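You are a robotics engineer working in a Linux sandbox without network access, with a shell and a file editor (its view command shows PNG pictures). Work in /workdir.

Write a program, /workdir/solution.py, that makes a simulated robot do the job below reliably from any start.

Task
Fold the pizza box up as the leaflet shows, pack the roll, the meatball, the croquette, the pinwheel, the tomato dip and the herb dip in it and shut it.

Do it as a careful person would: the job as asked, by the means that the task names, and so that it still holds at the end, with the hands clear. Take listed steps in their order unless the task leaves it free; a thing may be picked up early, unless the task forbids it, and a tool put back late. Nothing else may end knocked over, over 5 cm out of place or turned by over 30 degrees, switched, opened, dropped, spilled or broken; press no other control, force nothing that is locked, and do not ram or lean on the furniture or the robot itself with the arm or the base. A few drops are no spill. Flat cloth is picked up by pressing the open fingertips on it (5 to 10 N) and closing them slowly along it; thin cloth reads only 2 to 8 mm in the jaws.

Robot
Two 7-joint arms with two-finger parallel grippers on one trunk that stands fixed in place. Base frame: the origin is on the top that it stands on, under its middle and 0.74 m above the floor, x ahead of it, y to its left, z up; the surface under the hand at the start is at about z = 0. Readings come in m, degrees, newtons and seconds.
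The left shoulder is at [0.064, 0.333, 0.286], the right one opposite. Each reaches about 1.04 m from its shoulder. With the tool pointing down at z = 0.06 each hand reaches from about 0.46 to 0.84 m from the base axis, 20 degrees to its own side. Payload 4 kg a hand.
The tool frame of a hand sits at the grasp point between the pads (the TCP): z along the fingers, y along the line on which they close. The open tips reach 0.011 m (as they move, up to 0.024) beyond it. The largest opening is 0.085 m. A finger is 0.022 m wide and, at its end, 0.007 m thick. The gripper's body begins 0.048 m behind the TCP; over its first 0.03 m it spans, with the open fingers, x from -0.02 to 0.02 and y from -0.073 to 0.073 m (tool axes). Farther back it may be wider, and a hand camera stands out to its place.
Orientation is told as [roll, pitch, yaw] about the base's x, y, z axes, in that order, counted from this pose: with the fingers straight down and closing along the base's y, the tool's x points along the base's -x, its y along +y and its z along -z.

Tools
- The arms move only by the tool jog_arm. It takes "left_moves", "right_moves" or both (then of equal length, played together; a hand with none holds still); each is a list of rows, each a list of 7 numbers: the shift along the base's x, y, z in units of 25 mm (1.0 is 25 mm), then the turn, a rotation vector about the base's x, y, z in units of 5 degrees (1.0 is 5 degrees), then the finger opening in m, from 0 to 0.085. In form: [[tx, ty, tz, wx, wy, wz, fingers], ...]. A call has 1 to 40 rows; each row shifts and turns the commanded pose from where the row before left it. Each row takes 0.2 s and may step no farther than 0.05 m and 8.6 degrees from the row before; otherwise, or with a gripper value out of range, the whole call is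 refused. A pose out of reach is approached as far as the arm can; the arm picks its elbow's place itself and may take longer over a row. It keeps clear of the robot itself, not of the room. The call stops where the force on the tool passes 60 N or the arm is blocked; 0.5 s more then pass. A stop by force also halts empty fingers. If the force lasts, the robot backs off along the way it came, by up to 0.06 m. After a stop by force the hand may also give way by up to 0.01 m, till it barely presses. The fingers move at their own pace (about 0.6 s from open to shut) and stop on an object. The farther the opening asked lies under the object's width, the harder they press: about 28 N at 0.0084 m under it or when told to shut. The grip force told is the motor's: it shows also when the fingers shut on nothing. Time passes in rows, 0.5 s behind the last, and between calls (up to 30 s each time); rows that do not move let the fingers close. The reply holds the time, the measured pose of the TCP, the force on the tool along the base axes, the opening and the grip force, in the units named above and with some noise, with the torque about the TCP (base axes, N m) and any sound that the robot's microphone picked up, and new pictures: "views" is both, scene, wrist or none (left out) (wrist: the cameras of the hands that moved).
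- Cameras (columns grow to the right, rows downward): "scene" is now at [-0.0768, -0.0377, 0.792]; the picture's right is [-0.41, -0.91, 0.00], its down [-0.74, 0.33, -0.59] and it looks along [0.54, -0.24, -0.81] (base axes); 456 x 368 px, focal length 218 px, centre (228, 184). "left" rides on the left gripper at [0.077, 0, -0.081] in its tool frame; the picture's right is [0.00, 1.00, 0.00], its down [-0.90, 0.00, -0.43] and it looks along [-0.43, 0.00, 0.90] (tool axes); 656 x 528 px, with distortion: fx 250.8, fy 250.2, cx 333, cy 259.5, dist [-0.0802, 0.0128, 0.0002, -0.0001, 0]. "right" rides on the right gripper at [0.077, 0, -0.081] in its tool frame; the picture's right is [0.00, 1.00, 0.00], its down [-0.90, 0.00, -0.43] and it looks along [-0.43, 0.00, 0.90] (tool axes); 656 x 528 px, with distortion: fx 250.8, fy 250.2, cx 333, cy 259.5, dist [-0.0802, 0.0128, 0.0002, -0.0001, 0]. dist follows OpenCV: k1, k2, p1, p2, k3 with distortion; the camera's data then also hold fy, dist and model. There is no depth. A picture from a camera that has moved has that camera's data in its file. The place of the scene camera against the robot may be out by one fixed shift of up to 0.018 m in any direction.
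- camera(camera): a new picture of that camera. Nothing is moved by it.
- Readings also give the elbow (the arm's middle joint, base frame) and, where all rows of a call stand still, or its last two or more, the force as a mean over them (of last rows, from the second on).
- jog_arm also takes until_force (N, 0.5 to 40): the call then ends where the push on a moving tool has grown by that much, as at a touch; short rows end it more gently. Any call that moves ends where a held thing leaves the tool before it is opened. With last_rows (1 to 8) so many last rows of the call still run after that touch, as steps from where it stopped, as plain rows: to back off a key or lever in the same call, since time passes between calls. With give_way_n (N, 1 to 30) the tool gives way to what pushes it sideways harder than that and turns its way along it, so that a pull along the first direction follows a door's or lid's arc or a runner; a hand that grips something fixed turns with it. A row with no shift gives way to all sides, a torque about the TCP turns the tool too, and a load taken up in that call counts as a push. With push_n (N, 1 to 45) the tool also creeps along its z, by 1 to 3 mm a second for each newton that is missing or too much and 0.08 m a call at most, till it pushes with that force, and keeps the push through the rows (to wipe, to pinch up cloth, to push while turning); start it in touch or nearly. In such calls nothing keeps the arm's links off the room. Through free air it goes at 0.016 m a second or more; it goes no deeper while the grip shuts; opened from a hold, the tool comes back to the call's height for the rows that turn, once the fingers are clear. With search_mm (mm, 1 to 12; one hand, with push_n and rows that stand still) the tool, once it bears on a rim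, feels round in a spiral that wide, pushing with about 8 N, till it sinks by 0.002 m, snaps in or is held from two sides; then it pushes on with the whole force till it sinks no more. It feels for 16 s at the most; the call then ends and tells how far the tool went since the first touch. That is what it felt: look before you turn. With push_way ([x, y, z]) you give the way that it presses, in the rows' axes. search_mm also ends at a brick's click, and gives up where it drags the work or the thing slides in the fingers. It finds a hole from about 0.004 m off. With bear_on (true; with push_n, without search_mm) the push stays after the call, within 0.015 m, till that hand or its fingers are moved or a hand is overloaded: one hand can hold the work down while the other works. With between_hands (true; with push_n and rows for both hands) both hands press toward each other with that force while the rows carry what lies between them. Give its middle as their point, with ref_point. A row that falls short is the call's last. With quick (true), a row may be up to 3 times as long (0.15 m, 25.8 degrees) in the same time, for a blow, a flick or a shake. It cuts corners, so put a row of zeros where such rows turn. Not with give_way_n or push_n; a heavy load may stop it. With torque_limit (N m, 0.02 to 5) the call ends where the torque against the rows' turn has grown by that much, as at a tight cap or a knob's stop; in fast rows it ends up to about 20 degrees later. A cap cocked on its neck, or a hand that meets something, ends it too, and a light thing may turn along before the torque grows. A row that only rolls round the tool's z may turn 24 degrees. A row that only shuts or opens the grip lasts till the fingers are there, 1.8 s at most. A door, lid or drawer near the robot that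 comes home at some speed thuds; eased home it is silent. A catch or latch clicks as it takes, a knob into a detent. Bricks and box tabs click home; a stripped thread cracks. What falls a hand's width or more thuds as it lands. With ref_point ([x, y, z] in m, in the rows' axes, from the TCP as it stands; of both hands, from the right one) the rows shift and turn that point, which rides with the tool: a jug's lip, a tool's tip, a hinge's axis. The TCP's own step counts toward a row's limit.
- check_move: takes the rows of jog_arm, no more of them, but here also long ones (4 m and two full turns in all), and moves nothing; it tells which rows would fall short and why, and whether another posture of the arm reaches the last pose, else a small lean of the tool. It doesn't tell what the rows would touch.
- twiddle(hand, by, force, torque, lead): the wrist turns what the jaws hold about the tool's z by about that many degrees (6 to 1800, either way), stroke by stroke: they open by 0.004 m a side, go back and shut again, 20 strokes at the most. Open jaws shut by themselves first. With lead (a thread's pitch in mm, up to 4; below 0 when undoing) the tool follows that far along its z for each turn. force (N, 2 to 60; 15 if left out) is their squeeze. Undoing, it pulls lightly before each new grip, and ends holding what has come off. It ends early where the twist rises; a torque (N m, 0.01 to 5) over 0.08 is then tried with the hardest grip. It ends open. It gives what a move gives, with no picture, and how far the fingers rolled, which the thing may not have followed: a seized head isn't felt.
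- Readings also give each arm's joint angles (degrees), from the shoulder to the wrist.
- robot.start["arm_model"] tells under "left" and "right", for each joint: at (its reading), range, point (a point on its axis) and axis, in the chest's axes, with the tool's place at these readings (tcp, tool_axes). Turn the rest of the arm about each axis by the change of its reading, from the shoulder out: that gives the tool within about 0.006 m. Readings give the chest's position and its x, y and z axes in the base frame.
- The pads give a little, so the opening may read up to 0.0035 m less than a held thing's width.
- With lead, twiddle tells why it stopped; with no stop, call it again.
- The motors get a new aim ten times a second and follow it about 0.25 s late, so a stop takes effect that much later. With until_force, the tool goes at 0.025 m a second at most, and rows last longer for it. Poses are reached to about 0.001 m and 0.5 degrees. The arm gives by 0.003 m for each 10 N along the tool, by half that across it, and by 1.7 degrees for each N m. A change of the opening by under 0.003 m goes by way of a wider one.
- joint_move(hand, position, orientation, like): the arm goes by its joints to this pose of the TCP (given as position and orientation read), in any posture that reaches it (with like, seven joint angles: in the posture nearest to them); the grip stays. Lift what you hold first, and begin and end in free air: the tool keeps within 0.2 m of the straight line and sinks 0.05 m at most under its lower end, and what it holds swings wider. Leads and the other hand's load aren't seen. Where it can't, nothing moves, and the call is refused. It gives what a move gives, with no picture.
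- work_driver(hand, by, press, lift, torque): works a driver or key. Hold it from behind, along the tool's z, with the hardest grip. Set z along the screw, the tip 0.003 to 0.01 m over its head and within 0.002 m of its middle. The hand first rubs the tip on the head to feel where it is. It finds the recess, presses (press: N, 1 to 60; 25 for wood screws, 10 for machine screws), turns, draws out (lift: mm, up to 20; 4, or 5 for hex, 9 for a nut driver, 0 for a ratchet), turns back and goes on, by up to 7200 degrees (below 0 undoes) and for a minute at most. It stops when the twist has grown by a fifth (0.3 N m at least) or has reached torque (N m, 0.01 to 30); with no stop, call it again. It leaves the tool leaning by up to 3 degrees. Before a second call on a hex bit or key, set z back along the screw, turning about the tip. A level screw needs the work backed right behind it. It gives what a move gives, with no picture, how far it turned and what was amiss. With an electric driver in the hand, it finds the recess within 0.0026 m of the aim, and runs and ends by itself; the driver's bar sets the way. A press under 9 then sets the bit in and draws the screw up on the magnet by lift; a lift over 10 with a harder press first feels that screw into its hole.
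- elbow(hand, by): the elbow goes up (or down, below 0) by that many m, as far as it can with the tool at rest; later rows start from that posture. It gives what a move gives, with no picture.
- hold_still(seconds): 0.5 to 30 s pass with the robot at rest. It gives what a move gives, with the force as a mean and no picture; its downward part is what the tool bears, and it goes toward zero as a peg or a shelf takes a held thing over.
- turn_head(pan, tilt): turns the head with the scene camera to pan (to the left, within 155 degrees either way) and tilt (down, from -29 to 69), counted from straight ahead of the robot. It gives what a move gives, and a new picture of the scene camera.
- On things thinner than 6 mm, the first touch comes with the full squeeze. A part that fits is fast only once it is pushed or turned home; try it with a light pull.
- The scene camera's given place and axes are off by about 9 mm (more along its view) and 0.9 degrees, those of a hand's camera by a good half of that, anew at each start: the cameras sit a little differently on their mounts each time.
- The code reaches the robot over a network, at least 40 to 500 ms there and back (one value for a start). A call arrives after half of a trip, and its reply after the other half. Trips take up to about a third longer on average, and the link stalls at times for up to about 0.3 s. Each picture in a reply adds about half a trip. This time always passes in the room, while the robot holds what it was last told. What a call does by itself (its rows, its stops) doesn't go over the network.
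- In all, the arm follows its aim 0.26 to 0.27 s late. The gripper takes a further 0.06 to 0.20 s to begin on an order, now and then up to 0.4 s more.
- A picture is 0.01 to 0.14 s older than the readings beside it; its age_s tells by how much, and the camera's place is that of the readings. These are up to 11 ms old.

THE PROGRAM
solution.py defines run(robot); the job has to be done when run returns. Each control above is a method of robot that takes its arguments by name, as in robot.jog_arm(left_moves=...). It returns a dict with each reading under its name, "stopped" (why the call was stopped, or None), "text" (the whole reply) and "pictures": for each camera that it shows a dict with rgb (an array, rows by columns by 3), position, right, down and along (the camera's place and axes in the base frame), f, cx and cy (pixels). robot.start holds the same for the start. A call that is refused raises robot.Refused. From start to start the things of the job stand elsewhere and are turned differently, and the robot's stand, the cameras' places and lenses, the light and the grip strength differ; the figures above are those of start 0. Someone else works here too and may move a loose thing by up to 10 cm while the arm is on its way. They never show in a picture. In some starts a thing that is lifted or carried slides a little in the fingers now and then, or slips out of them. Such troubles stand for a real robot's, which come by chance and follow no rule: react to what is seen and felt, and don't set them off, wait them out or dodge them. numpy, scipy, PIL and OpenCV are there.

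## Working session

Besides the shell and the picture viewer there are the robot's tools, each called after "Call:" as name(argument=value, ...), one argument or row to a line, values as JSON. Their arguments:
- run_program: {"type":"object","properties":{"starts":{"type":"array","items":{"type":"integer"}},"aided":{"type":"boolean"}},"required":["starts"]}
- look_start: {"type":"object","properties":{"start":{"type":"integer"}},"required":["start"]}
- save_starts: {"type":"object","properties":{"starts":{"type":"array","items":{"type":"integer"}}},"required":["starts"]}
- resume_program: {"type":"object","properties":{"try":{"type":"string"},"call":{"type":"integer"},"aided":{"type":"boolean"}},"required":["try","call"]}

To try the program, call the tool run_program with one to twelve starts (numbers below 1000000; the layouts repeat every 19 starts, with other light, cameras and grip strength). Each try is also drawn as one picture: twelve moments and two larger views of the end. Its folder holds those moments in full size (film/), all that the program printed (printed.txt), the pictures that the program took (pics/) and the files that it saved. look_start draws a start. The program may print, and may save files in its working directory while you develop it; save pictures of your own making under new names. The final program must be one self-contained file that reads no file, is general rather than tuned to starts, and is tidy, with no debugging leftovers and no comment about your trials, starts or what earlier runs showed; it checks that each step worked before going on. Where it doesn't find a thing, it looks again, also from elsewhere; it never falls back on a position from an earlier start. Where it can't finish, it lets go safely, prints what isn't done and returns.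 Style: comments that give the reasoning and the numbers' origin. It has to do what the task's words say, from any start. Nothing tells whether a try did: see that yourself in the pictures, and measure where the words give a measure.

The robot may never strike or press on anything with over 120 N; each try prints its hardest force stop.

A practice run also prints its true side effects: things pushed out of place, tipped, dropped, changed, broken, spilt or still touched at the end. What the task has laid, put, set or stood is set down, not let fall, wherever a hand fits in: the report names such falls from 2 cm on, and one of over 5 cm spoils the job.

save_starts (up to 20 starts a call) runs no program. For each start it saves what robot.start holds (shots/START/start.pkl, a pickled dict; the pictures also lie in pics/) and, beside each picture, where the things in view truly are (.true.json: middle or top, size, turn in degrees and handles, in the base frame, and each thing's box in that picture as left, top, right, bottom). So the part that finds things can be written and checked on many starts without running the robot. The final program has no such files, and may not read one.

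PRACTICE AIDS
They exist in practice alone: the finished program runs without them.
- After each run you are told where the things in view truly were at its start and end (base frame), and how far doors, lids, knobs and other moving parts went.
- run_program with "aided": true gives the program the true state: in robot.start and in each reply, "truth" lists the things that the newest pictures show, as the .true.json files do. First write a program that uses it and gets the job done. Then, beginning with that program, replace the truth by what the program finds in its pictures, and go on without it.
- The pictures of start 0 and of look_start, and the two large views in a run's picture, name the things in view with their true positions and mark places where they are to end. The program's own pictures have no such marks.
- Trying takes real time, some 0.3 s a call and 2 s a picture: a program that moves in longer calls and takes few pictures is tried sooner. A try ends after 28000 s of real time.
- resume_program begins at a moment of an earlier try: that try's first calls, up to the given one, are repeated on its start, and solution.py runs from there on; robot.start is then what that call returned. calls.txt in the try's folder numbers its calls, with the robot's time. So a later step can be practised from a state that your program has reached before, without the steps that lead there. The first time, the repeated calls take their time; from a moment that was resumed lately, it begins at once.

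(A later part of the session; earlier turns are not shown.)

```bash
cd /workdir && cat src/g_steps.py src/h_plan.py
```

```text
# ---------------------------------------------------------------- the steps, as poses in the box's own frame
#
# A crease that is folded to some angle and let go rests at about 0.61 of it less 7 degrees. So a panel that is to
# stand upright by itself has to be folded to about 160 degrees.

BLANK = Box()
HOVER = 75.0
SIDES = [name + " side" for name in HANDS]
EARS = ["%s %s ear" % (name, end) for name in HANDS for end in ("front", "back")]
WINGS = [name + " wing" for name in HANDS]
WALLS_UP = dict.fromkeys(SIDES + EARS, 88.0)
FRONT_LOCKED = {**dict.fromkeys(SIDES + EARS[::2], 89.0), "front wall": 89.3, "wall top": 85.0, "inner wall": 94.0}
# Where each thing goes in the box, and the direction across its grip. The inside measures 166 by 116.
SLOTS = {"tomato dip": ((0, 30), 90), "herb dip": ((0, -26), 90), "roll": ((-58, -26), 0),
         "meatball": ((-58, 33), 0), "croquette": ((58, 33), 0), "pinwheel": ((58, -26), 0)}


def thinned(poses):
    """Enough of the poses to tell the room that they need."""
    kept = []
    for pose in poses[-1:] + poses:
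        if all(norm(pose.tip - other.tip) + 4 * norm(turn_between(pose.R, other.R)) > 40 for other in kept):
            kept.append(pose)
    return stack(kept)


class Route:
    """One way for the working hand to do a step: lists of poses, and what they were made from."""

    def __init__(self, *legs, crease=None, camera=None, grip=None):
        self.legs, self.crease, self.camera, self.grip = legs, crease, camera, grip


class Step:
    """A piece of work.

    action: the name of the method of Job that does it. routes: a list of them, or one list for each hand.
    helps: what the other hand may do meanwhile, as a list of choices for the whole route or as one list for each leg;
    a choice is a list of poses. folds: how the card is expected to rest afterwards. hover: a safe height.
    """

    def __init__(self, name, action, routes, helps, folds, hover=HOVER, subject=None):
        self.name, self.action, self.helps, self.folds = name, action, helps, folds
        self.hover, self.subject = hover, subject
        self.routes = routes if isinstance(routes, dict) else dict.fromkeys(HANDS, routes)
        self.help_poses = [stack([stack(poses + [raised(poses[0], hover)]) for poses in choices]) for choices in helps]
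        self.key_poses, self.fitting = {}, {}
        for route in set(sum(self.routes.values(), [])):
            legs = [[raised(leg[0], hover), raised(leg[-1], hover)] + leg for leg in route.legs]
            self.key_poses[route] = [thinned(leg) for leg in (legs if len(helps) > 1 else [sum(legs, [])])]
            # Whether the two hands keep clear of each other doesn't depend on where the box stands.
            self.fitting[route] = [gaps(hand_balls(choices), as_obstacle(hand_balls(keys))).min(-1) > 0
                                   for choices, keys in zip(self.help_poses, self.key_poses[route])]


def pusher(frame, camera, out, z, lean=2.0):
    """Shut fingers whose leading lower edge lies `out` from the crease and `z` over the table."""
    return frame.pose(vec(out, 0, z) + turn(Y, lean) @ X * 11, down(camera, lean))


def hook(frame, camera, out, z, lean, w):
    """Open fingers across the crease, with the end of the outer pad at `out` and `z`.

    An open finger curls up when its back is loaded, so only its pad may push.
    """
    return frame.pose(vec(out, 0, z) - turn(Y, lean) @ X * w / 2, down(camera, lean), w)


def hold(u, v, z, lean, toward, camera=0, w=0.0):
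    """Fingertips that stand on the card with their lower edge."""
    return Pose(vec(u, v, z + 11 * sind(lean)), down(toward + camera, lean, toward), w)


def holds(spots, *states):
    """Ways to hold the card down at these spots that keep clear of its raised panels in all these states."""
    card = np.vstack([BLANK.folded(folds).balls(8) for folds in states])
    poses = [hold(u, v, CARD, *way) for u, v in spots
             for way in itertools.product((12, 25, 36), range(0, 360, 30), (0, 180))]
    return [[pose] for pose, gap in zip(poses, gaps(hand_balls(stack(poses)), card)) if gap > 4]


def prising(name, length, angle, places, beyond=()):
    """Routes that get under a panel's edge and push it up to that angle; `beyond` adds points (out, z)."""
    rising = [((length - 4) * cosd(a) + 1.5 * sind(a), max(2, length * sind(a) - 10.5))
              for a in np.linspace(18, angle, angle // 9)]
    return [Route([pusher(BLANK.crease(name, along), camera, *point) for point in [(length + 7, 3), *rising, *beyond]],
                  crease=BLANK.crease(name, along), camera=camera) for along in places for camera in (0, 180)]


def side_step(hand):
    name = hand + " side"
    # The ears meet the table as the side comes over, and stay splayed.
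    folds = {name: 89, hand + " front ear": -30, hand + " back ear": -30}
    return Step("fold up the " + name, "fold_side", prising(name, 39.5, 90, [0], [(-20, 27), (-27, 20), (-30, 14.5)]),
                [holds([(u * SIDE[hand], 0) for u in (0, 30, 55)], dict.fromkeys(SIDES, 90))], folds, subject=name)


def ear_step(name):
    side, end = -SIDE[name.split()[0]], np.sign(PANELS[name].outward)
    hinge = vec(96.5 * side, PANELS[name].hinge[1], 7)

    def stroke(camera, angles):
        """The fingers touch the ear 33 from its crease; shut, they measure 22 by 23.

        Halfway they rise, which lifts the ear over the slot in the floor where it would catch.
        """
        return [Pose(hinge + 33 * vec(-side * sind(a), end * cosd(a), 0) + np.interp(a, (65, 125, 160), (0, 18, 0)) * Z
                     + (11 * abs(sind(a)) + 11.5 * abs(cosd(a)) + 1.5) * vec(side * cosd(a), end * sind(a), 0),
                     down(camera), 0.0) for a in angles]

    routes = [Route(stroke(camera, np.linspace(-55, 175, 24)), stroke(camera, np.linspace(175, 70, 10)))
              for camera in range(0, 360, 90)]
    spots = [(-40 * side, 20), (-40 * side, -20), (0, -25 * end)]
    return Step("fold in the " + name, "fold_ear", routes, [holds(spots, WALLS_UP, dict.fromkeys(SIDES, 90))],
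                {name: 89, PANELS[name].parent: 82}, subject=name)


def straighten_step(hand):
    name = hand + " side"
    routes = [Route([pusher(BLANK.crease(name, along), camera, out, 22) for out in (24, -2, 15)])
              for along in (-30, 30) for camera in (0, 180)]
    spots = [(40 * SIDE[hand], 20), (40 * SIDE[hand], -20), (0, 25), (0, -25)]
    return Step("straighten the " + name, "straighten", routes, [holds(spots, WALLS_UP)], {name: 89}, subject=name)


def front_steps():
    frame = BLANK.crease("front wall")
    helps = [holds([(0, 10), (0, 35), (-40, 25), (40, 25)], WALLS_UP)]
    # Pushing the inner wall's edge only curls it. So it is prised up, and a leaning finger reaches under it.
    lift = [(88, 5, 30), (64, 5, 30)] + [(62 * cosd(a) + 1.5 * sind(a), 1.5 + 58 * sind(a), min(30, (90 - a) / 2))
                                         for a in range(10, 91, 10)]
    routes = [Route([pusher(frame, camera, 92, 0), pusher(frame, camera, 55, 50)],
                    [hook(frame, across, *point, 50) for point in lift], crease=frame.child((21.3, 0)), camera=camera)
              for camera in (0, 180) for across in (90, 270)]
    raising = Step("raise the front wall", "raise_front", routes, helps,
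                   {"front wall": 28, "wall top": 20, "inner wall": 2}, 100)

    # Shut fingers roll the inner wall over the ears and down inside. Then the jaws take both walls and squeeze them
    # together at their feet; squeezed higher up, the inner wall would ride up out of reach of the slots.
    roll = [(88, 25), (60, 35), (40, 57), (7, 61), (-10, 59), (-22, 50), (-30, 41), (-37, 31), (-35, 22), (-28, 14),
            (-22, 11), (-34, 22), (-30, 66), (-3, 95)]
    pinch = [(50, 90, 30, 70), (50, 25, 30, 70), (25, 27, 30, 70), (2, 37, 30, 70), (2, 37, 30, 36), (2, 32, 15, 33),
             (2, 27, 5, 30), (2, 20, 0, 24), (2, 10, 0, 24), (2, 11, 0, 17), (1, 13, 0, 10), (-3, 15, 0, 0)]
    routes = [Route([hook(frame, camera, *point, 0, 0) for point in roll],
                    [hook(frame, camera, *point) for point in pinch], crease=frame, camera=camera) for camera in (90, 270)]
    return [[raising], [Step("roll the front wall over and lock it", "lock_front", routes, helps, FRONT_LOCKED, 100)]]


def loosening_steps():
    """Once the lid is in the air nothing backs its creases, so they are started while it still lies on the table."""
    steps = [Step("start the crease of the " + name, "loosen", prising(name, 32, 66, [-15, 15]),
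                  [holds([(u * SIDE[hand], 198) for u in (0, 45)], WALLS_UP)], {name: 25}, subject=name)
             for hand, name in zip(HANDS, WINGS)]
    return steps + [Step("start the crease of the flap", "loosen", prising("flap", 32, 66, [0]),
                         [holds([(0, 150), (0, 180)], WALLS_UP)], {"flap": 31}, subject="flap")]


def on_lid(slope, reach, depth=0.0):
    """The point (v, z) that lies `reach` along the lid and `depth` outside it, when the lid rises at that slope."""
    wall = min(slope - 8, 90)
    return vec(74.7 + 40 * cosd(wall) + reach * cosd(slope) + depth * sind(slope),
               1.5 + 40 * sind(wall) + reach * sind(slope) - depth * cosd(slope))


def lid_steps():
    frame = BLANK.crease("back wall")
    # The holding hand leans out over the front wall, away from where the lid swings.
    helps = [[[hold(u, -27, CARD, *way)] for u in (-35, 0, 35)
              for way in itertools.product((30, 37), (245, 270, 295), (0, 180))]]

    def grip(camera, slope, pull, bearing, w=0, back=0, out=19):
        """A grip on the flap, whose crease is 183 from the back wall's. The pull keeps the lid's own crease straight."""
        return frame.pose(vec((183 + pull) * cosd(slope) + out * cosd(bearing) + back, 0,
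                              1.5 + (183 + pull) * sind(slope) + out * sind(bearing)), down(camera, 90 - bearing), w)

    take = [(0, 0, 55, 36, 8, 45), (0, 0, 55, 36, 6), (0, 0, 55, 36, 0, 20)]
    swing = [(0, 0, 55), (3, 6, 55), (10, 8, 55), (20, 8, 60), (30, 8, 68), (40, 6, 76), (55, 4, 88), (72, 3, 100),
             (90, 3, 114), (75, 2, 120), (60, 2, 126), (45, 2, 130), (32, 2, 132), (45, 2, 115), (47, 2, 100)]
    routes = [Route(*([grip(camera, *point) for point in leg] for leg in (take, swing))) for camera in (90, 270)]
    back_wall = Step("raise the back wall", "raise_back", routes, helps, {"back wall": 39, "lid": 1, "flap": 51})

    def jaw(camera, slope, short, w):
        """The outer pad behind the lid, `short` of its far end."""
        wall = min(slope, 90)
        return hook(frame, camera, 40 * cosd(wall) + (143 - short) * cosd(slope) + 1.5 * sind(slope),
                    1.5 + 40 * sind(wall) + (143 - short) * sind(slope) - 1.5 * cosd(slope), 35, w)

    # One pad tips the lid forward till the flap lies against the other, and the jaws then fold it flat.
    tip_over = [(30, 6, 85), (45, 8, 85), (60, 12, 85), (75, 20, 85), (92, 30, 85), (105, 38, 85), (120, 45, 85)]
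    squeeze = [(120, 63.5, 85), (115, 61, 76), (105, 48.5, 56), (88, 38, 34), (70, 28, 18), (57, 26, 2)]
    routes = [Route([hook(frame, camera, 180, 140, 35, 85), hook(frame, camera, 178, 90, 35, 85)]
                    + [jaw(camera, *point) for point in tip_over], [jaw(camera, *point) for point in squeeze])
              for camera in (90, 270)]
    return [[back_wall], [Step("fold the flap", "fold_flap", routes, helps, {"back wall": 43, "lid": 10, "flap": 96})]]


def on_wing(side, camera, slope, out, reach=100, deep=30):
    """Shut fingers beside the raised lid. They overlap its crease, so they fold the wing no farther than square."""
    v, z = on_lid(slope, reach)
    return pusher(BLANK.child((93.5 * side, v), 90 - 90 * side), camera, out - deep * sind(8), z - deep, 8)


def on_corner(side, camera, slope, reach, out, drop=0):
    """Open fingers, one behind the lid and one beside a wing.

    That one reaches 28 past the lid. It meets the wing's edge, since on its slanting face it would wedge the box away.
    """
    v, z = on_lid(slope, reach, 1.5)
    tilt = turn(vec(0, cosd(38), -sind(38)), 19 * side)
    across = tilt @ X * side * OPEN
    return Pose(vec(side * (93.5 + out) - across[0], v, z - drop) + across / 2 + tilt @ Y * 11, tilt @ down(camera), OPEN)


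def wings_step():
    squeezes = [[on_wing(side, camera, *point) for point in ((49, 60), (49, 35), (50, 5), (52, -9))]
                for side in (1, -1) for camera in (0, 180)]
    return Step("fold in the wings", "fold_wings", [Route(leg) for leg in squeezes], [squeezes],
                dict.fromkeys(WINGS, 48), 110)


def closing_steps():
    # The wings spring out past the walls, so both hands keep them pressed in while the lid comes down.
    over = [(38, 150, 28, 10), (45, 143, 28, 16), (60, 143, 28, 18), (75, 143, 28, 20), (90, 120, 28), (105, 114, 28),
            (120, 108, 28), (130, 105, 28)]
    slopes = (130, 138, 146, 154, 163)
    routes = [Route([on_corner(side, camera, *point) for point in over],
                    [on_corner(side, camera, slope, 105, out)
                     for slope, out in [(130, 28), (130, 12), *zip(slopes, [-6] * 5), (163, 6)]])
              for side in (1, -1) for camera in (90, 270)]
    # The other hand first bears on the front wall, and then swings out from under the lid about its wrist.
    front_holds = [[hold(u, v + 11 * cosd(lean), z, lean - less, 270)
                    for v, z, less in ((-75, 43, 0), (-75, 51, 0), (-120, 83, 8))] for u in (-30, 30) for lean in (14, 24)]
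    squeezes = [[on_wing(side, camera, slope, out, 105, np.interp(slope, (130, 163), (32, 24)))
                 for slope, out in [(130, 33), (130, 16), *zip(slopes, [-2] * 5), (163, 10)]]
                for side in (1, -1) for camera in (0, 180)]
    tuck = Step("tuck in the wings", "tuck_wings", routes, [front_holds, squeezes],
                {"back wall": 90, "lid": 70, **dict.fromkeys(WINGS, 87)}, 170)
    routes = [Route([pusher(BLANK.child((0, 0), 90), camera, *on_lid(slope, 132, 1.5), 0)
                     for slope in (145, 158, 166, 170, 175, 180, 184)]) for camera in (0, 180)]
    return [tuck, Step("press the lid shut", "shut_lid", routes, [], {"lid": 91}, 140)]


def grips(name):
    """Ways to hold a thing, in a frame at its foot: upright first, and leaning where an arm needs that."""
    kind = KINDS[name]
    # The fingertips stay over the tray's rim.
    return [hold(-6 * sind(lean), 0, 12.5 - kind.foot, lean, 0, camera, kind.width)
            for lean, camera in ((0, 0), (18, 0), (18, 180))]


def packing_step(name, spot, yaw, usable):
    """`usable` lists for each hand the grips with which it can pick the thing up."""
    routes = {hand: [Route([Frame((*spot, CARD), yaw + half).pose(*grip)], grip=grip) for grip in usable[hand]
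                     for half in (0, 180)] for hand in HANDS}
    return Step("pack the " + name, "pack", routes, [], {}, 90, subject=name)


def folding_steps():
    """In the leaflet's order; within a group the order is free."""
    return [[side_step(hand) for hand in HANDS], [ear_step(name) for name in EARS],
            [straighten_step(hand) for hand in HANDS], *front_steps(), loosening_steps(), *lid_steps(), [wings_step()]]


# ---------------------------------------------------------------- where to do each step

NEEDED = 10.0  # The margin that a plan leaves, since the box creeps by some mm under each fold.
AMPLE = 25.0
Choice = namedtuple("Choice", "margin hand route helps")


def choices(arms, step, box, avoid):
    """For each hand and route, the margin with which the step can be done, and that of each help."""
    if step.action == "pack":
        avoid = box.balls()
    ranked = [(min(arms.ease(hand, box.pose(*keys), avoid).min() for keys in step.key_poses[route]), hand, route)
              for hand in HANDS for route in step.routes[hand]]
    helpers = {}
    for ease, hand, route in sorted(ranked, key=lambda entry: -entry[0]):
        helps = []
        for phase, poses in enumerate(step.help_poses if ease > 0 else ()):
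            if (hand, phase) not in helpers:
                poses = box.pose(*poses)
                # A hand that holds the card down needs table under it, and an arm that isn't soft from stretching.
                backed = np.minimum(arms.room.inside(arms.room.table, poses.tip) - 10,
                                    (800 - norm((poses.tip - SHOULDER[OTHER[hand]])[..., :2])) / 3)
                backed[poses.tip[..., 2] > 15] = np.inf
                helpers[hand, phase] = (np.minimum(arms.ease(OTHER[hand], poses, avoid), backed).min(-1),
                                        postures(OTHER[hand], poses)[1])
            margins, balls = helpers[hand, phase]
            margins = np.where(step.fitting[route][phase], margins, -99)
            margins[margins > 0] = np.minimum(margins[margins > 0], gaps(
                balls[margins > 0], swept(hand, box.pose(*step.key_poses[route][phase]))).min(-1))
            helps.append(margins)
        yield ease, Choice(min([ease] + [margins.max() for margins in helps]), hand, route, helps)


def best_margin(arms, step, box, avoid):
    best = -99.0
    for ease, choice in choices(arms, step, box, avoid):
        best = max(best, choice.margin)
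        if best >= min(ease, AMPLE):
            break
    return best


class Ways:
    """The places to which the box can be slid from where it stands, and the ways there."""

    def __init__(self, room, box, avoid):
        self.room, self.avoid = room, avoid
        points = box.at((0, 0), 0).points()
        cells = np.round(points / (22, 22, 30))
        self.points = np.vstack([points[np.unique(cells, axis=0, return_index=True)[1]], *box.at((0, 0), 0).outlines()])
        # A flat blank offers no hold to turn it by.
        turns = np.arange(0, 360, 6) if wall_grips(box) else [0]
        start = vec(*box.origin[:2], box.yaw)
        axes = [np.arange(low + (value - low) % 20, high, 20) for value, low, high in
                zip(start, np.minimum(start[:2] - 1, (120, -520)), np.maximum(start[:2] + 1, (540, 520)))]
        self.nodes = np.stack(np.meshgrid(*axes, box.yaw + np.array(turns), indexing="ij"), -1)
        numbers = np.arange(self.nodes.size // 3).reshape(self.nodes.shape[:3])
        self.spaces = np.concatenate([self.space(sheet.reshape(-1, 3)) for sheet in self.nodes])
        self.nodes = self.nodes.reshape(-1, 3)
        first = self.nearest(start)
        costs = np.where(self.spaces < min(self.spaces[first], 4) - 4, np.inf, 1 + np.maximum(20 - self.spaces, 0) ** 2 / 16)
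        padded = np.pad(np.pad(numbers, [(1, 1), (1, 1), (0, 0)], "edge"), [(0, 0), (0, 0), (1, 1)], "wrap")
        links = []
        for shift in list(itertools.product((0, 1, 2), repeat=3))[:13]:
            a, b = numbers.ravel(), padded[tuple(slice(k, k + n) for k, n in zip(shift, numbers.shape))].ravel()
            usable = np.isfinite(costs[a] + costs[b]) & (a != b) & (len(turns) > 1 or shift[2] == 1)
            a, b = a[usable], b[usable]
            links.append((self.apart(self.nodes[a], self.nodes[b]) * (costs[a] + costs[b]) / 2, a, b))
        lengths, a, b = map(np.concatenate, zip(*links))
        self.lengths, self.before = dijkstra(sparse.csr_matrix((lengths, (a, b)), (len(costs),) * 2), False, first, True)

    @staticmethod
    def apart(a, b):
        """Between places (x, y, yaw); a degree moves the card by about 2.5."""
        return np.hypot(norm((a - b)[..., :2]), 2.5 * wrap((a - b)[..., 2]))

    def nearest(self, place):
        return np.argmin(self.apart(self.nodes, place))

    def space(self, places):
        """For each place, how far the card is from all else and from hanging too far over the table's edge."""
        points = self.points @ np.swapaxes(turn(Z, places[:, 2]), 1, 2) + (places * vec(1, 1, 0))[:, None]
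        low, high = points[:, self.points[:, 2] < 45], points[:, self.points[:, 2] > 25]
        spaces = [self.room.space(low), self.room.clearance(high), self.room.inside(self.room.table, low) + 110,
                  self.room.inside(self.room.table, np.stack([places, points.mean(1)], 1)) - 65]
        spaces += [norm((low - ball[:3])[..., :2]) - ball[3] for ball in self.avoid]
        return np.hstack(spaces).min(1)

    def between(self, a, b):
        return np.linspace(a, np.r_[b[:2], a[2] + wrap(b[2] - a[2])], int(self.apart(a, b) / 8) + 2)

    def to(self, goal):
        """Close places along a way to the goal that runs straight wherever there is room."""
        chain = [self.nearest(goal)]
        if np.isinf(self.lengths[chain[0]]):
            raise Failed("no free way for the box")
        while self.before[chain[0]] >= 0:
            chain.insert(0, self.before[chain[0]])
        stops, way, here = np.vstack([self.nodes[chain], goal]), [self.nodes[chain[:1]]], 0
        spaces = np.minimum(self.space(stops), 18)
        while here < len(stops) - 1:
            there = next((k for k in range(len(stops) - 1, here + 1, -1)
                          if self.space(self.between(stops[here], stops[k])).min() > spaces[here:k + 1].min() - 1), here + 1)
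            way.append(self.between(stops[here], stops[there])[1:])
            here = there
        return np.vstack(way)


def wall_grips(box):
    """Ways to take hold of the walls that stand upright, in the box's own frame."""
    walls = [name for name in SIDES if box.folds[name] > 65] + ["front wall"] * int(box.folds["inner wall"] > 80)
    return [BLANK.crease(name, along).pose((-3.4 * (name == "front wall"), 0, 15 + lean / 5), down(camera, lean, toward),
                                           26 + 80 * abs(cosd(box.folds[name])))
            for name in walls for along in (0, -45, 45) for camera in (90, 270)
            for lean, toward in ((0, 0), (20, 90), (20, 270))]


def run_at(arms, groups, box, avoid):
    """The steps that can be done one after the other with the box at this place, and a score for the place."""
    done, least = [], AMPLE
    for group in groups:
        margins = np.array([best_margin(arms, step, box, avoid) for step in group])
        able = margins >= NEEDED
        if group[-1].action == "shut_lid" and not able.all():
            # The box isn't to be moved once it is packed.
            able[:] = False
        done += [step for step, can in zip(group, able) if can]
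        least = margins[able].min(initial=least)
        if not able.all():
            return done, len(done) + .4 * np.clip(1 + (margins[~able] - NEEDED) / 60, 0, 1).mean() + .4 * least / AMPLE
        for step in group:
            box = box.folded(step.folds)
    return done, len(done) + .4 * least / AMPLE


def plan_stations(arms, groups, box, avoid):
    """Places for the box, each with the way there and as long a run of steps as the two arms can do there."""
    stations, random = [], np.random.default_rng(0)
    way, steps = vec(*box.origin[:2], box.yaw)[None], []
    # The blank may lie partly under an arm's foot, where it can't be folded.
    if min(norm(box.points() - ball[:3]).min() - ball[3] for ball in BODY) > 0:
        steps = run_at(arms, groups, box, avoid)[0]
    while True:
        stations.append((box, way, steps))
        for step in steps:
            box = box.folded(step.folds)
        groups = [rest for rest in ([step for step in group if step not in steps] for group in groups) if rest]
        if not groups:
            return stations
        ways, tried = Ways(arms.room, box, avoid), {}
        open_places = np.flatnonzero(np.isfinite(ways.lengths) & (ways.spaces > 12))
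        # Random places first, then ever closer neighbours of the best.
        for count, parents, spread in ((160, 0, 0), (10, 6, 80), (10, 3, 45), (10, 2, 30), (10, 1, 30)):
            best = sorted(tried, key=lambda node: -tried[node][1])[:parents]
            for near in [open_places[ways.apart(ways.nodes[open_places], ways.nodes[node]) < spread]
                         for node in best] or [open_places]:
                for node in random.permutation(np.setdiff1d(near, list(tried)))[:count]:
                    steps, score = run_at(arms, groups, box.at(ways.nodes[node, :2], ways.nodes[node, 2]), avoid)
                    tried[node] = steps, score - min(ways.lengths[node], 3000) / 10000 + min(ways.spaces[node], 30) / 150
        node = max(tried, key=lambda node: tried[node][1] + 9 * bool(tried[node][0]), default=None)
        if node is None or not tried[node][0]:
            raise Failed("there is no place where the arms can " + groups[0][0].name)
        way, steps = ways.to(ways.nodes[node]), tried[node][0]
        box = box.at(ways.nodes[node, :2], ways.nodes[node, 2])
```

```bash
cd /workdir && cat src/i_worker.py
```

```text
# ---------------------------------------------------------------- looking, moving about and handling things

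HIGH = 350.0
# Places (x, y toward the arm's own side, the camera's side) from which the hands look over the table.
PARKED = (340, 400, -90)
INNER_LOOKOUTS = [PARKED, (450, 250, 10), (380, -60, -90), (250, -20, 180), (450, 60, 60)]
OUTER_LOOKOUTS = [(330, 650, -90), (170, 640, 90)]


def lookout(hand, x, y, camera):
    return Pose(vec(x, y * SIDE[hand], HIGH), down(camera * SIDE[hand]), 0.0)


class Worker:
    """The robot with what it knows of the table, and the moves that all steps are made of."""

    def __init__(self, robot):
        self.robot, self.room = robot, Room()
        self.arms = Arms(robot, self.room)
        self.mounts, self.things, self.packed = {}, {}, []
        self.box = BLANK
        self.fixed = {}  # The folds that are locked.
        self.hover = HIGH
        self.holder = None  # The hand that has to stay where it is.

    def view(self, camera):
        return View(self.robot.camera(camera=camera)["pictures"][camera], self.mounts[camera],
                    np.vstack([BODY] + [self.arms.balls(hand) for hand in HANDS]))

    def tour(self, hand, places):
        """Views from those of the places that the room allows; the hand ends parked."""
        views = []
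        for pose in [lookout(hand, *place) for place in places]:
            if self.arms.ease(hand, [pose])[0] > 0:
                self.approach(hand, pose)
                views.append(self.view(hand))
        self.approach(hand, lookout(hand, *PARKED))
        return views

    def survey(self):
        """Find the blank, correct the cameras by it, find the things and map the table."""
        arms, raising = self.arms, {}
        for hand in HANDS:
            # Farther than 540 from its shoulder an arm can't get its hand that high.
            outward = (arms.told[hand].tip - SHOULDER[hand]) * vec(1, 1, 0)
            raising[hand] = [shifted(raised(arms.told[hand], HIGH), -unit(outward) * max(0, norm(outward) - 540))._replace(w=0)]
        arms.trace_both(raising, pace=12)
        for _ in range(3):
            self.mounts = {camera: Mount(camera) for camera in HANDS + ("scene",)}
            for hand in HANDS:
                self.tour(hand, [])
            arms.reply = self.robot.turn_head(pan=0, tilt=62)
            tours = [self.tour(hand, INNER_LOOKOUTS) for hand in HANDS] + [[self.view("scene")]]
            views = sum(tours, [])
            for tour in tours[:2]:
                sight_fingertips(tour)
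            for view in views:
                view.mask_robot()
            box, met = fit_box(search_box(BLANK, [tour[0] for tour in tours]), views, 8, RIGID, calibrate=True)
            if met > .8:
                break
        else:
            raise Failed("the flat blank was not found")
        self.box = Box(box.origin, box.yaw)
        self.room.survey(views, self.box, {})
        for hand in HANDS:
            if self.box.origin[1] * SIDE[hand] > 0:
                views += self.tour(hand, OUTER_LOOKOUTS)
        around = self.box.origin, 450
        self.things = self.find(views, dict.fromkeys(KINDS, around))
        if "croquette" in self.things:
            # Drawings on the leaflet are as brown as most of the food, but none is as orange as the croquette.
            tray = self.things["croquette"].origin, 115
            self.things = self.find(views, {name: tray if KINDS[name].foot else around for name in KINDS})
        for name in KINDS.keys() - self.things.keys():
            self.seek(name, self.box.origin)
        self.room.survey(views, self.box, self.things)

    def find(self, views, near):
        """The places beside the box of those things in `near` that the views show."""
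        card = self.box.points()
        return find_things(views, near, lambda point: norm(card - point).min() > 15
                           and self.room.inside(self.room.table, point) > 0)

    def seek(self, name, point):
        """Look for a thing from all sides."""
        for hand in HANDS:
            self.tour(hand, [])
        views = sum((self.tour(hand, OUTER_LOOKOUTS + INNER_LOOKOUTS) for hand in HANDS), [self.view("scene")])
        near = {other: (frame.origin, 5) for other, frame in self.things.items() if other not in self.packed}
        found = self.find(views, {**near, name: (point, 150)})
        if name not in found:
            raise Failed("the %s was not found" % name)
        self.things[name] = found[name]

    def spot(self, name, hand):
        """Correct a thing's place by this hand's camera; returns whether it was seen."""
        found = pinpoint(self.view(hand), name, self.things[name].origin,
                         [frame.origin for other, frame in self.things.items() if other != name])
        self.things[name] = found or self.things[name]
        return bool(found)

    def look(self, expected=None, doubt=4.0):
        """Fit the box to new pictures; `expected` has the folds that should have changed. Returns all folds."""
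        before = self.box
        self.box = recognise(before, expected or {}, self.fixed, [self.view(camera) for camera in self.mounts], doubt)
        if norm(self.box.origin - before.origin) + 2 * abs(wrap(self.box.yaw - before.yaw)) > 15 + 3 * doubt:
            raise Failed("the box is not where it was")
        return self.box.folds

    def placed(self, poses):
        return [self.box.pose(*pose) for pose in poses]

    def thing_balls(self, *but, packed=False):
        return np.array([(*frame.origin[:2], 8, KINDS[name].length / 2 + 4) for name, frame in self.things.items()
                         if name not in but and (packed or name not in self.packed)]).reshape(-1, 4)

    def rise(self, hand):
        arms = self.arms
        pose = arms.told[hand]._replace(tip=arms.measured(hand).tip)
        if self.holder == hand:
            # The push is taken off along the way it came, so that the card isn't dragged.
            self.holder = None
            arms.trace(hand, [pose], pace=4, rest=0)
        pose = arms.told[hand]
        heights = [z for z in (self.hover, (self.hover + HOVER) / 2) if arms.ease(hand, [raised(pose, z)])[0] > 0]
        if pose.tip[2] < (heights + [HOVER])[0] - 1:
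            arms.move(hand, raised(pose, (heights + [HOVER])[0]))

    def make_way(self, hand, needed):
        """Take this hand aside if it is near the balls `needed`."""
        if gaps(self.arms.balls(hand)[:, :3], needed) < 35:
            try:
                self.retreat(hand, needed, 70)
            except Blocked:
                self.retreat(OTHER[hand], needed, 200)
                self.retreat(hand, needed, 70)

    def retreat(self, hand, needed, distance):
        """Take a hand about that far from the balls `needed`, from the other arm and from the box."""
        arms = self.arms
        self.rise(hand)
        needed = np.vstack([needed, arms.balls(OTHER[hand]), self.box.balls()])
        places = [Frame(SHOULDER[hand][:2], yaw).pose((r, 0, z), down(camera), arms.told[hand].w)
                  for yaw in range(-90, 91, 15) for r in (270, 340, 410, 480) for z in (130, 220, 330)
                  for camera in (-120, -60, 0, 60, 120)]
        places = [place for place, ease in zip(places, arms.ease(hand, places)) if ease > 15]
        joints, balls, _ = postures(hand, places)
        merit = np.minimum([gaps(some, needed) for some in balls], distance)
        merit -= np.abs(joints - arms.joints(hand)).max(1) / 10
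        arms.travel(hand, [places[k] for k in np.argsort(-merit)[:40]], HOVER, [self.box.balls()])

    def approach(self, hand, pose):
        """Bring a hand to hover over a pose."""
        arms, goal = self.arms, raised(pose, self.hover)
        self.rise(hand)
        if self.holder != OTHER[hand]:
            self.make_way(OTHER[hand], swept(hand, [pose, goal]))
        if abs(arms.told[hand].w - pose.w) > 1:
            arms.move(hand, arms.told[hand]._replace(w=pose.w), rest=2)
        floor = min(goal.tip[2], arms.told[hand].tip[2])
        try:
            arms.travel(hand, [goal], floor, [self.box.balls()])
        except Blocked:
            self.retreat(OTHER[hand], swept(hand, [pose, goal]), 200)
            arms.travel(hand, [goal], floor, [self.box.balls()])

    def press(self, hand, pose, force):
        """Press straight down at the pose with that force.

        The arm gives by 1 for each 1 to 4.5 N, and as it does it shoves sideways, where it is softer still.
        """
        aim = shifted(pose, -force / 4.5 * Z)
        for _ in range(8):
            self.arms.trace(hand, [aim], pace=4, rest=3)
            excess = self.arms.force(hand) - force * Z
            if norm(excess) < 1.5 + .07 * force:
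                break
            aim = shifted(aim, np.clip(excess / vec(2, 2, 2.8), -8, 8))
            if norm(aim.tip - pose.tip) > 31:
                # Any farther from its aim, the arm would count as blocked.
                break
        if excess[2] < -.6 * force:
            raise Failed("the hand met nothing to press on")

    def bear_on(self, hand, local, force):
        """Set a hand on the box at a pose in the box's frame, after a last look, and press."""
        self.approach(hand, self.box.pose(*local))
        self.look()
        self.arms.move(hand, shifted(self.box.pose(*local), 4 * Z))
        self.press(hand, self.box.pose(*local), force)
        self.holder = hand

    def follow(self, grips, way):
        """The hand and grip that can follow the box farthest along the way, and how many of its places that is."""
        best = []
        for hand, grip in itertools.product(HANDS, grips):
            poses = stack([Frame(place[:2], place[2]).pose(*grip) for place in way])
            eases = np.minimum.accumulate(np.minimum(*(self.arms.ease(hand, raised(poses, z), self.thing_balls())
                                                       for z in (0, HOVER))))
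            count = np.sum(eases > 3)
            merit = min(eases[count - 1], AMPLE) - 100 * (1 + grip.R[2, 2]) - norm(grip.tip - vec(0, 60, 0)) / 30
            best.append((count, merit, hand, grip))
        count, _, hand, grip = max(best, key=lambda entry: entry[:2])
        if count < 2:
            raise Failed("no hand can move the box")
        return hand, grip, count

    def move_box(self, goal):
        """Slide the box over the table to the place (x, y, yaw)."""
        arms, self.hover = self.arms, HOVER
        for _ in range(10):
            card = self.box.at((0, 0), 0).balls()
            grips = [grip for grip in wall_grips(self.box) if gaps(hand_balls(stack([grip, raised(grip, HOVER)])), card).min() > 5]
            here = vec(*self.box.origin[:2], self.box.yaw)
            goal = goal if grips else np.r_[goal[:2], here[2]]
            if Ways.apart(here, goal) < 7:
                return
            way = Ways(self.room, self.box, self.thing_balls()).to(goal)
            for hand in HANDS:
                self.rise(hand)
            if not grips:
                self.drag(way[:9])
                continue
            hand, grip, count = self.follow(grips, way)
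            boxes = [self.box.at(place[:2], place[2]) for place in way[:count]]
            poses = [box.pose(grip.tip, grip.R) for box in boxes]
            self.make_way(OTHER[hand], np.vstack([swept(hand, poses[::-6])] + [box.balls()[::3] for box in boxes[::-6]]))
            self.approach(hand, self.box.pose(*grip))
            self.look()
            arms.move(hand, self.box.pose(*grip))
            if arms.grip(hand, 0) < 1.5:
                raise Failed("the fingers missed the wall")
            arms.trace(hand, poses[1:], pace=14)
            arms.grip(hand, 26)
            self.box = boxes[-1]
            self.rise(hand)
            self.look(doubt=8)
        raise Failed("the box does not follow")

    def drag(self, way):
        """Drag the flat blank under the fingertips, which slip so that it follows 0.7 of their stroke."""
        stroke = (way[-1] - way[0]) * vec(1, 1, 0) / .7
        grips = [hold(u, v, CARD, lean, toward, camera) for u, v in ((0, 0), (0, 30), (0, -30), (45, 0), (-45, 0))
                 for lean, camera in ((0, 0), (20, 0), (20, 180)) for toward in range(0, 360, 45)]
        hand, grip, count = self.follow(grips, np.linspace(way[0], way[0] + stroke, 9))
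        stroke *= (count - 1) / 8
        self.make_way(OTHER[hand], swept(hand, [shifted(self.box.pose(*grip), stroke * t) for t in (0, 1)]))
        self.bear_on(hand, grip, 16)
        self.arms.trace(hand, [shifted(self.arms.told[hand], stroke)], pace=8)
        self.box = self.box.at(self.box.origin + .7 * stroke, self.box.yaw)
        self.rise(hand)
        self.look(doubt=15)

    def grasp(self, name, hand, grip, place=None):
        """The best pose for that grip on a thing where it lies, or at another place, and its margin."""
        place, kind = place or self.things[name], KINDS[name]
        poses = [with_opening(place.child((0, 0), yaw).pose(*grip), kind.width + 16)
                 for yaw in range(0, 360, 15 if kind.width == kind.length else 180)]
        avoid = np.vstack([self.thing_balls(name, packed=True), self.box.balls(8)])
        # The map is too coarse for the last 30 down to the tray.
        margins = np.min([self.arms.ease(hand, raised(stack(poses), z), avoid) for z in (45, 90)]
                         + [gaps(hand_balls(stack(poses)), avoid) + 15], 0)
        roll = postures(hand, poses)[0][:, 6]
        best = np.argmax(np.minimum(margins, 15) - np.abs(roll) / 100 - np.abs(roll - self.arms.joints(hand)[6]) / 50)
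        return poses[best], margins[best]

    def usable_grips(self, name, place=None):
        """For each hand the grips with which it can take a thing: the upright one if possible."""
        upright, *leaning = grips(name)
        return {hand: [upright] if self.grasp(name, hand, upright, place)[1] > 5 else
                [grip for grip in leaning if self.grasp(name, hand, grip, place)[1] > 5] for hand in HANDS}

    def lower(self, hand, pose, force, pace):
        """Go down toward the pose till something is touched; returns whether it was."""
        start = self.arms.told[hand]
        count = min(int(norm(pose.tip - start.tip) / pace) + 1, 40)
        return bool(self.arms.send({hand: [blend(start, pose, (k + 1) / count) for k in range(count)]}, until_force=force))

    def check_held(self, hand, name):
        if not KINDS[name].width - 12 < self.arms.measured(hand).w < KINDS[name].length + 5:
            raise Failed("the %s is not between the fingers" % name)

    def pick_up(self, name, hand, grip):
        for _ in range(4):
            self.approach(hand, self.grasp(name, hand, grip)[0])
            if not self.spot(name, hand):
                self.seek(name, self.things[name].origin)
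                self.approach(hand, self.grasp(name, hand, grip)[0])
                self.spot(name, hand)
            pose, margin = self.grasp(name, hand, grip)
            if margin < 0:
                raise Failed("the %s is out of this hand's reach" % name)
            here = self.arms.told[hand]
            if norm((pose.tip - here.tip)[:2]) < 10 and norm(turn_between(here.R, pose.R)) < 70:
                break
        else:
            raise Failed("the %s does not stay in one place" % name)
        self.arms.move(hand, raised(pose, 45))
        if self.lower(hand, pose, 5, 4):
            raise Failed("the fingers came down on something")
        self.arms.grip(hand, 0)
        self.check_held(hand, name)
        self.arms.load = hand, name, self.arms.told[hand]

    def carry(self, goal):
        """Take the load to over the goal. It stays as low as it can, where a slip does little harm."""
        arms, (hand, name, _) = self.arms, self.arms.load
        goal = with_opening(goal, 0)
        way = arms.way(hand, [raised(pose, HOVER) for pose in (arms.told[hand], arms.told[hand], goal)])
        tops = np.vstack([self.box.points(), COARSE.points()[self.room.heights > 0]
                          + Z * self.room.heights[self.room.heights > 0, None]]
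                         + [ball[:3] + turn(Z, np.arange(0, 360, 45)) @ vec(20, 0, 30) for ball in self.thing_balls(name, packed=True)])
        avoid = np.vstack([arms.balls(OTHER[hand]), self.box.balls()])
        gone = np.r_[0, np.cumsum(norm(np.diff(way.tip, axis=0)))]
        options = []
        for bend in itertools.product(range(-150, 151, 50), repeat=2):
            tips = way.tip * vec(1, 1, 0) + sind(180 * gone / max(gone[-1], 1))[:, None] * vec(*bend, 0)
            # The thing hangs 12.5 under the fingertips and passes 13 over whatever lies within 55 of them.
            needed = np.array([tops[norm((tops - tip)[:, :2]) < 55, 2].max(initial=0) for tip in tips]) + 25.5
            tips[:, 2] = (needed - norm(tips[:, None] - tips)).max(1)
            margin = arms.ease(hand, way._replace(tip=tips), avoid).min()
            options.append((min(margin, 8) * 50 - tips[:, 2].mean() - norm(vec(*bend)) / 10, margin, tips))
        _, margin, tips = max(options, key=lambda option: option[0])
        if margin > 0:
            arms.trace(hand, [Pose(tip, R, 0) for tip, R in zip(tips, way.R)], pace=16, rest=0)
        else:
            self.approach(hand, goal)
        self.check_held(hand, name)

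    def set_down(self, pose):
        """Lower the load at the pose until it stands, and let go."""
        arms, (hand, name, _) = self.arms, self.arms.load
        pose = with_opening(pose, 0)
        arms.move(hand, raised(pose, arms.told[hand].tip[2]))
        if self.lower(hand, shifted(pose, 9 * Z), 6, 5) and arms.told[hand].tip[2] > pose.tip[2] + 18:
            raise Failed("something is in the way of the " + name)
        self.lower(hand, shifted(pose, -7 * Z), 2.5, 1.2)
        self.check_held(hand, name)
        arms.load = None
        self.things[name] = Frame((*pose.tip[:2], KINDS[name].foot), azimuth(pose.R[:, 0]))
        arms.grip(hand, arms.measured(hand).w + 11)
        self.rise(hand)
```

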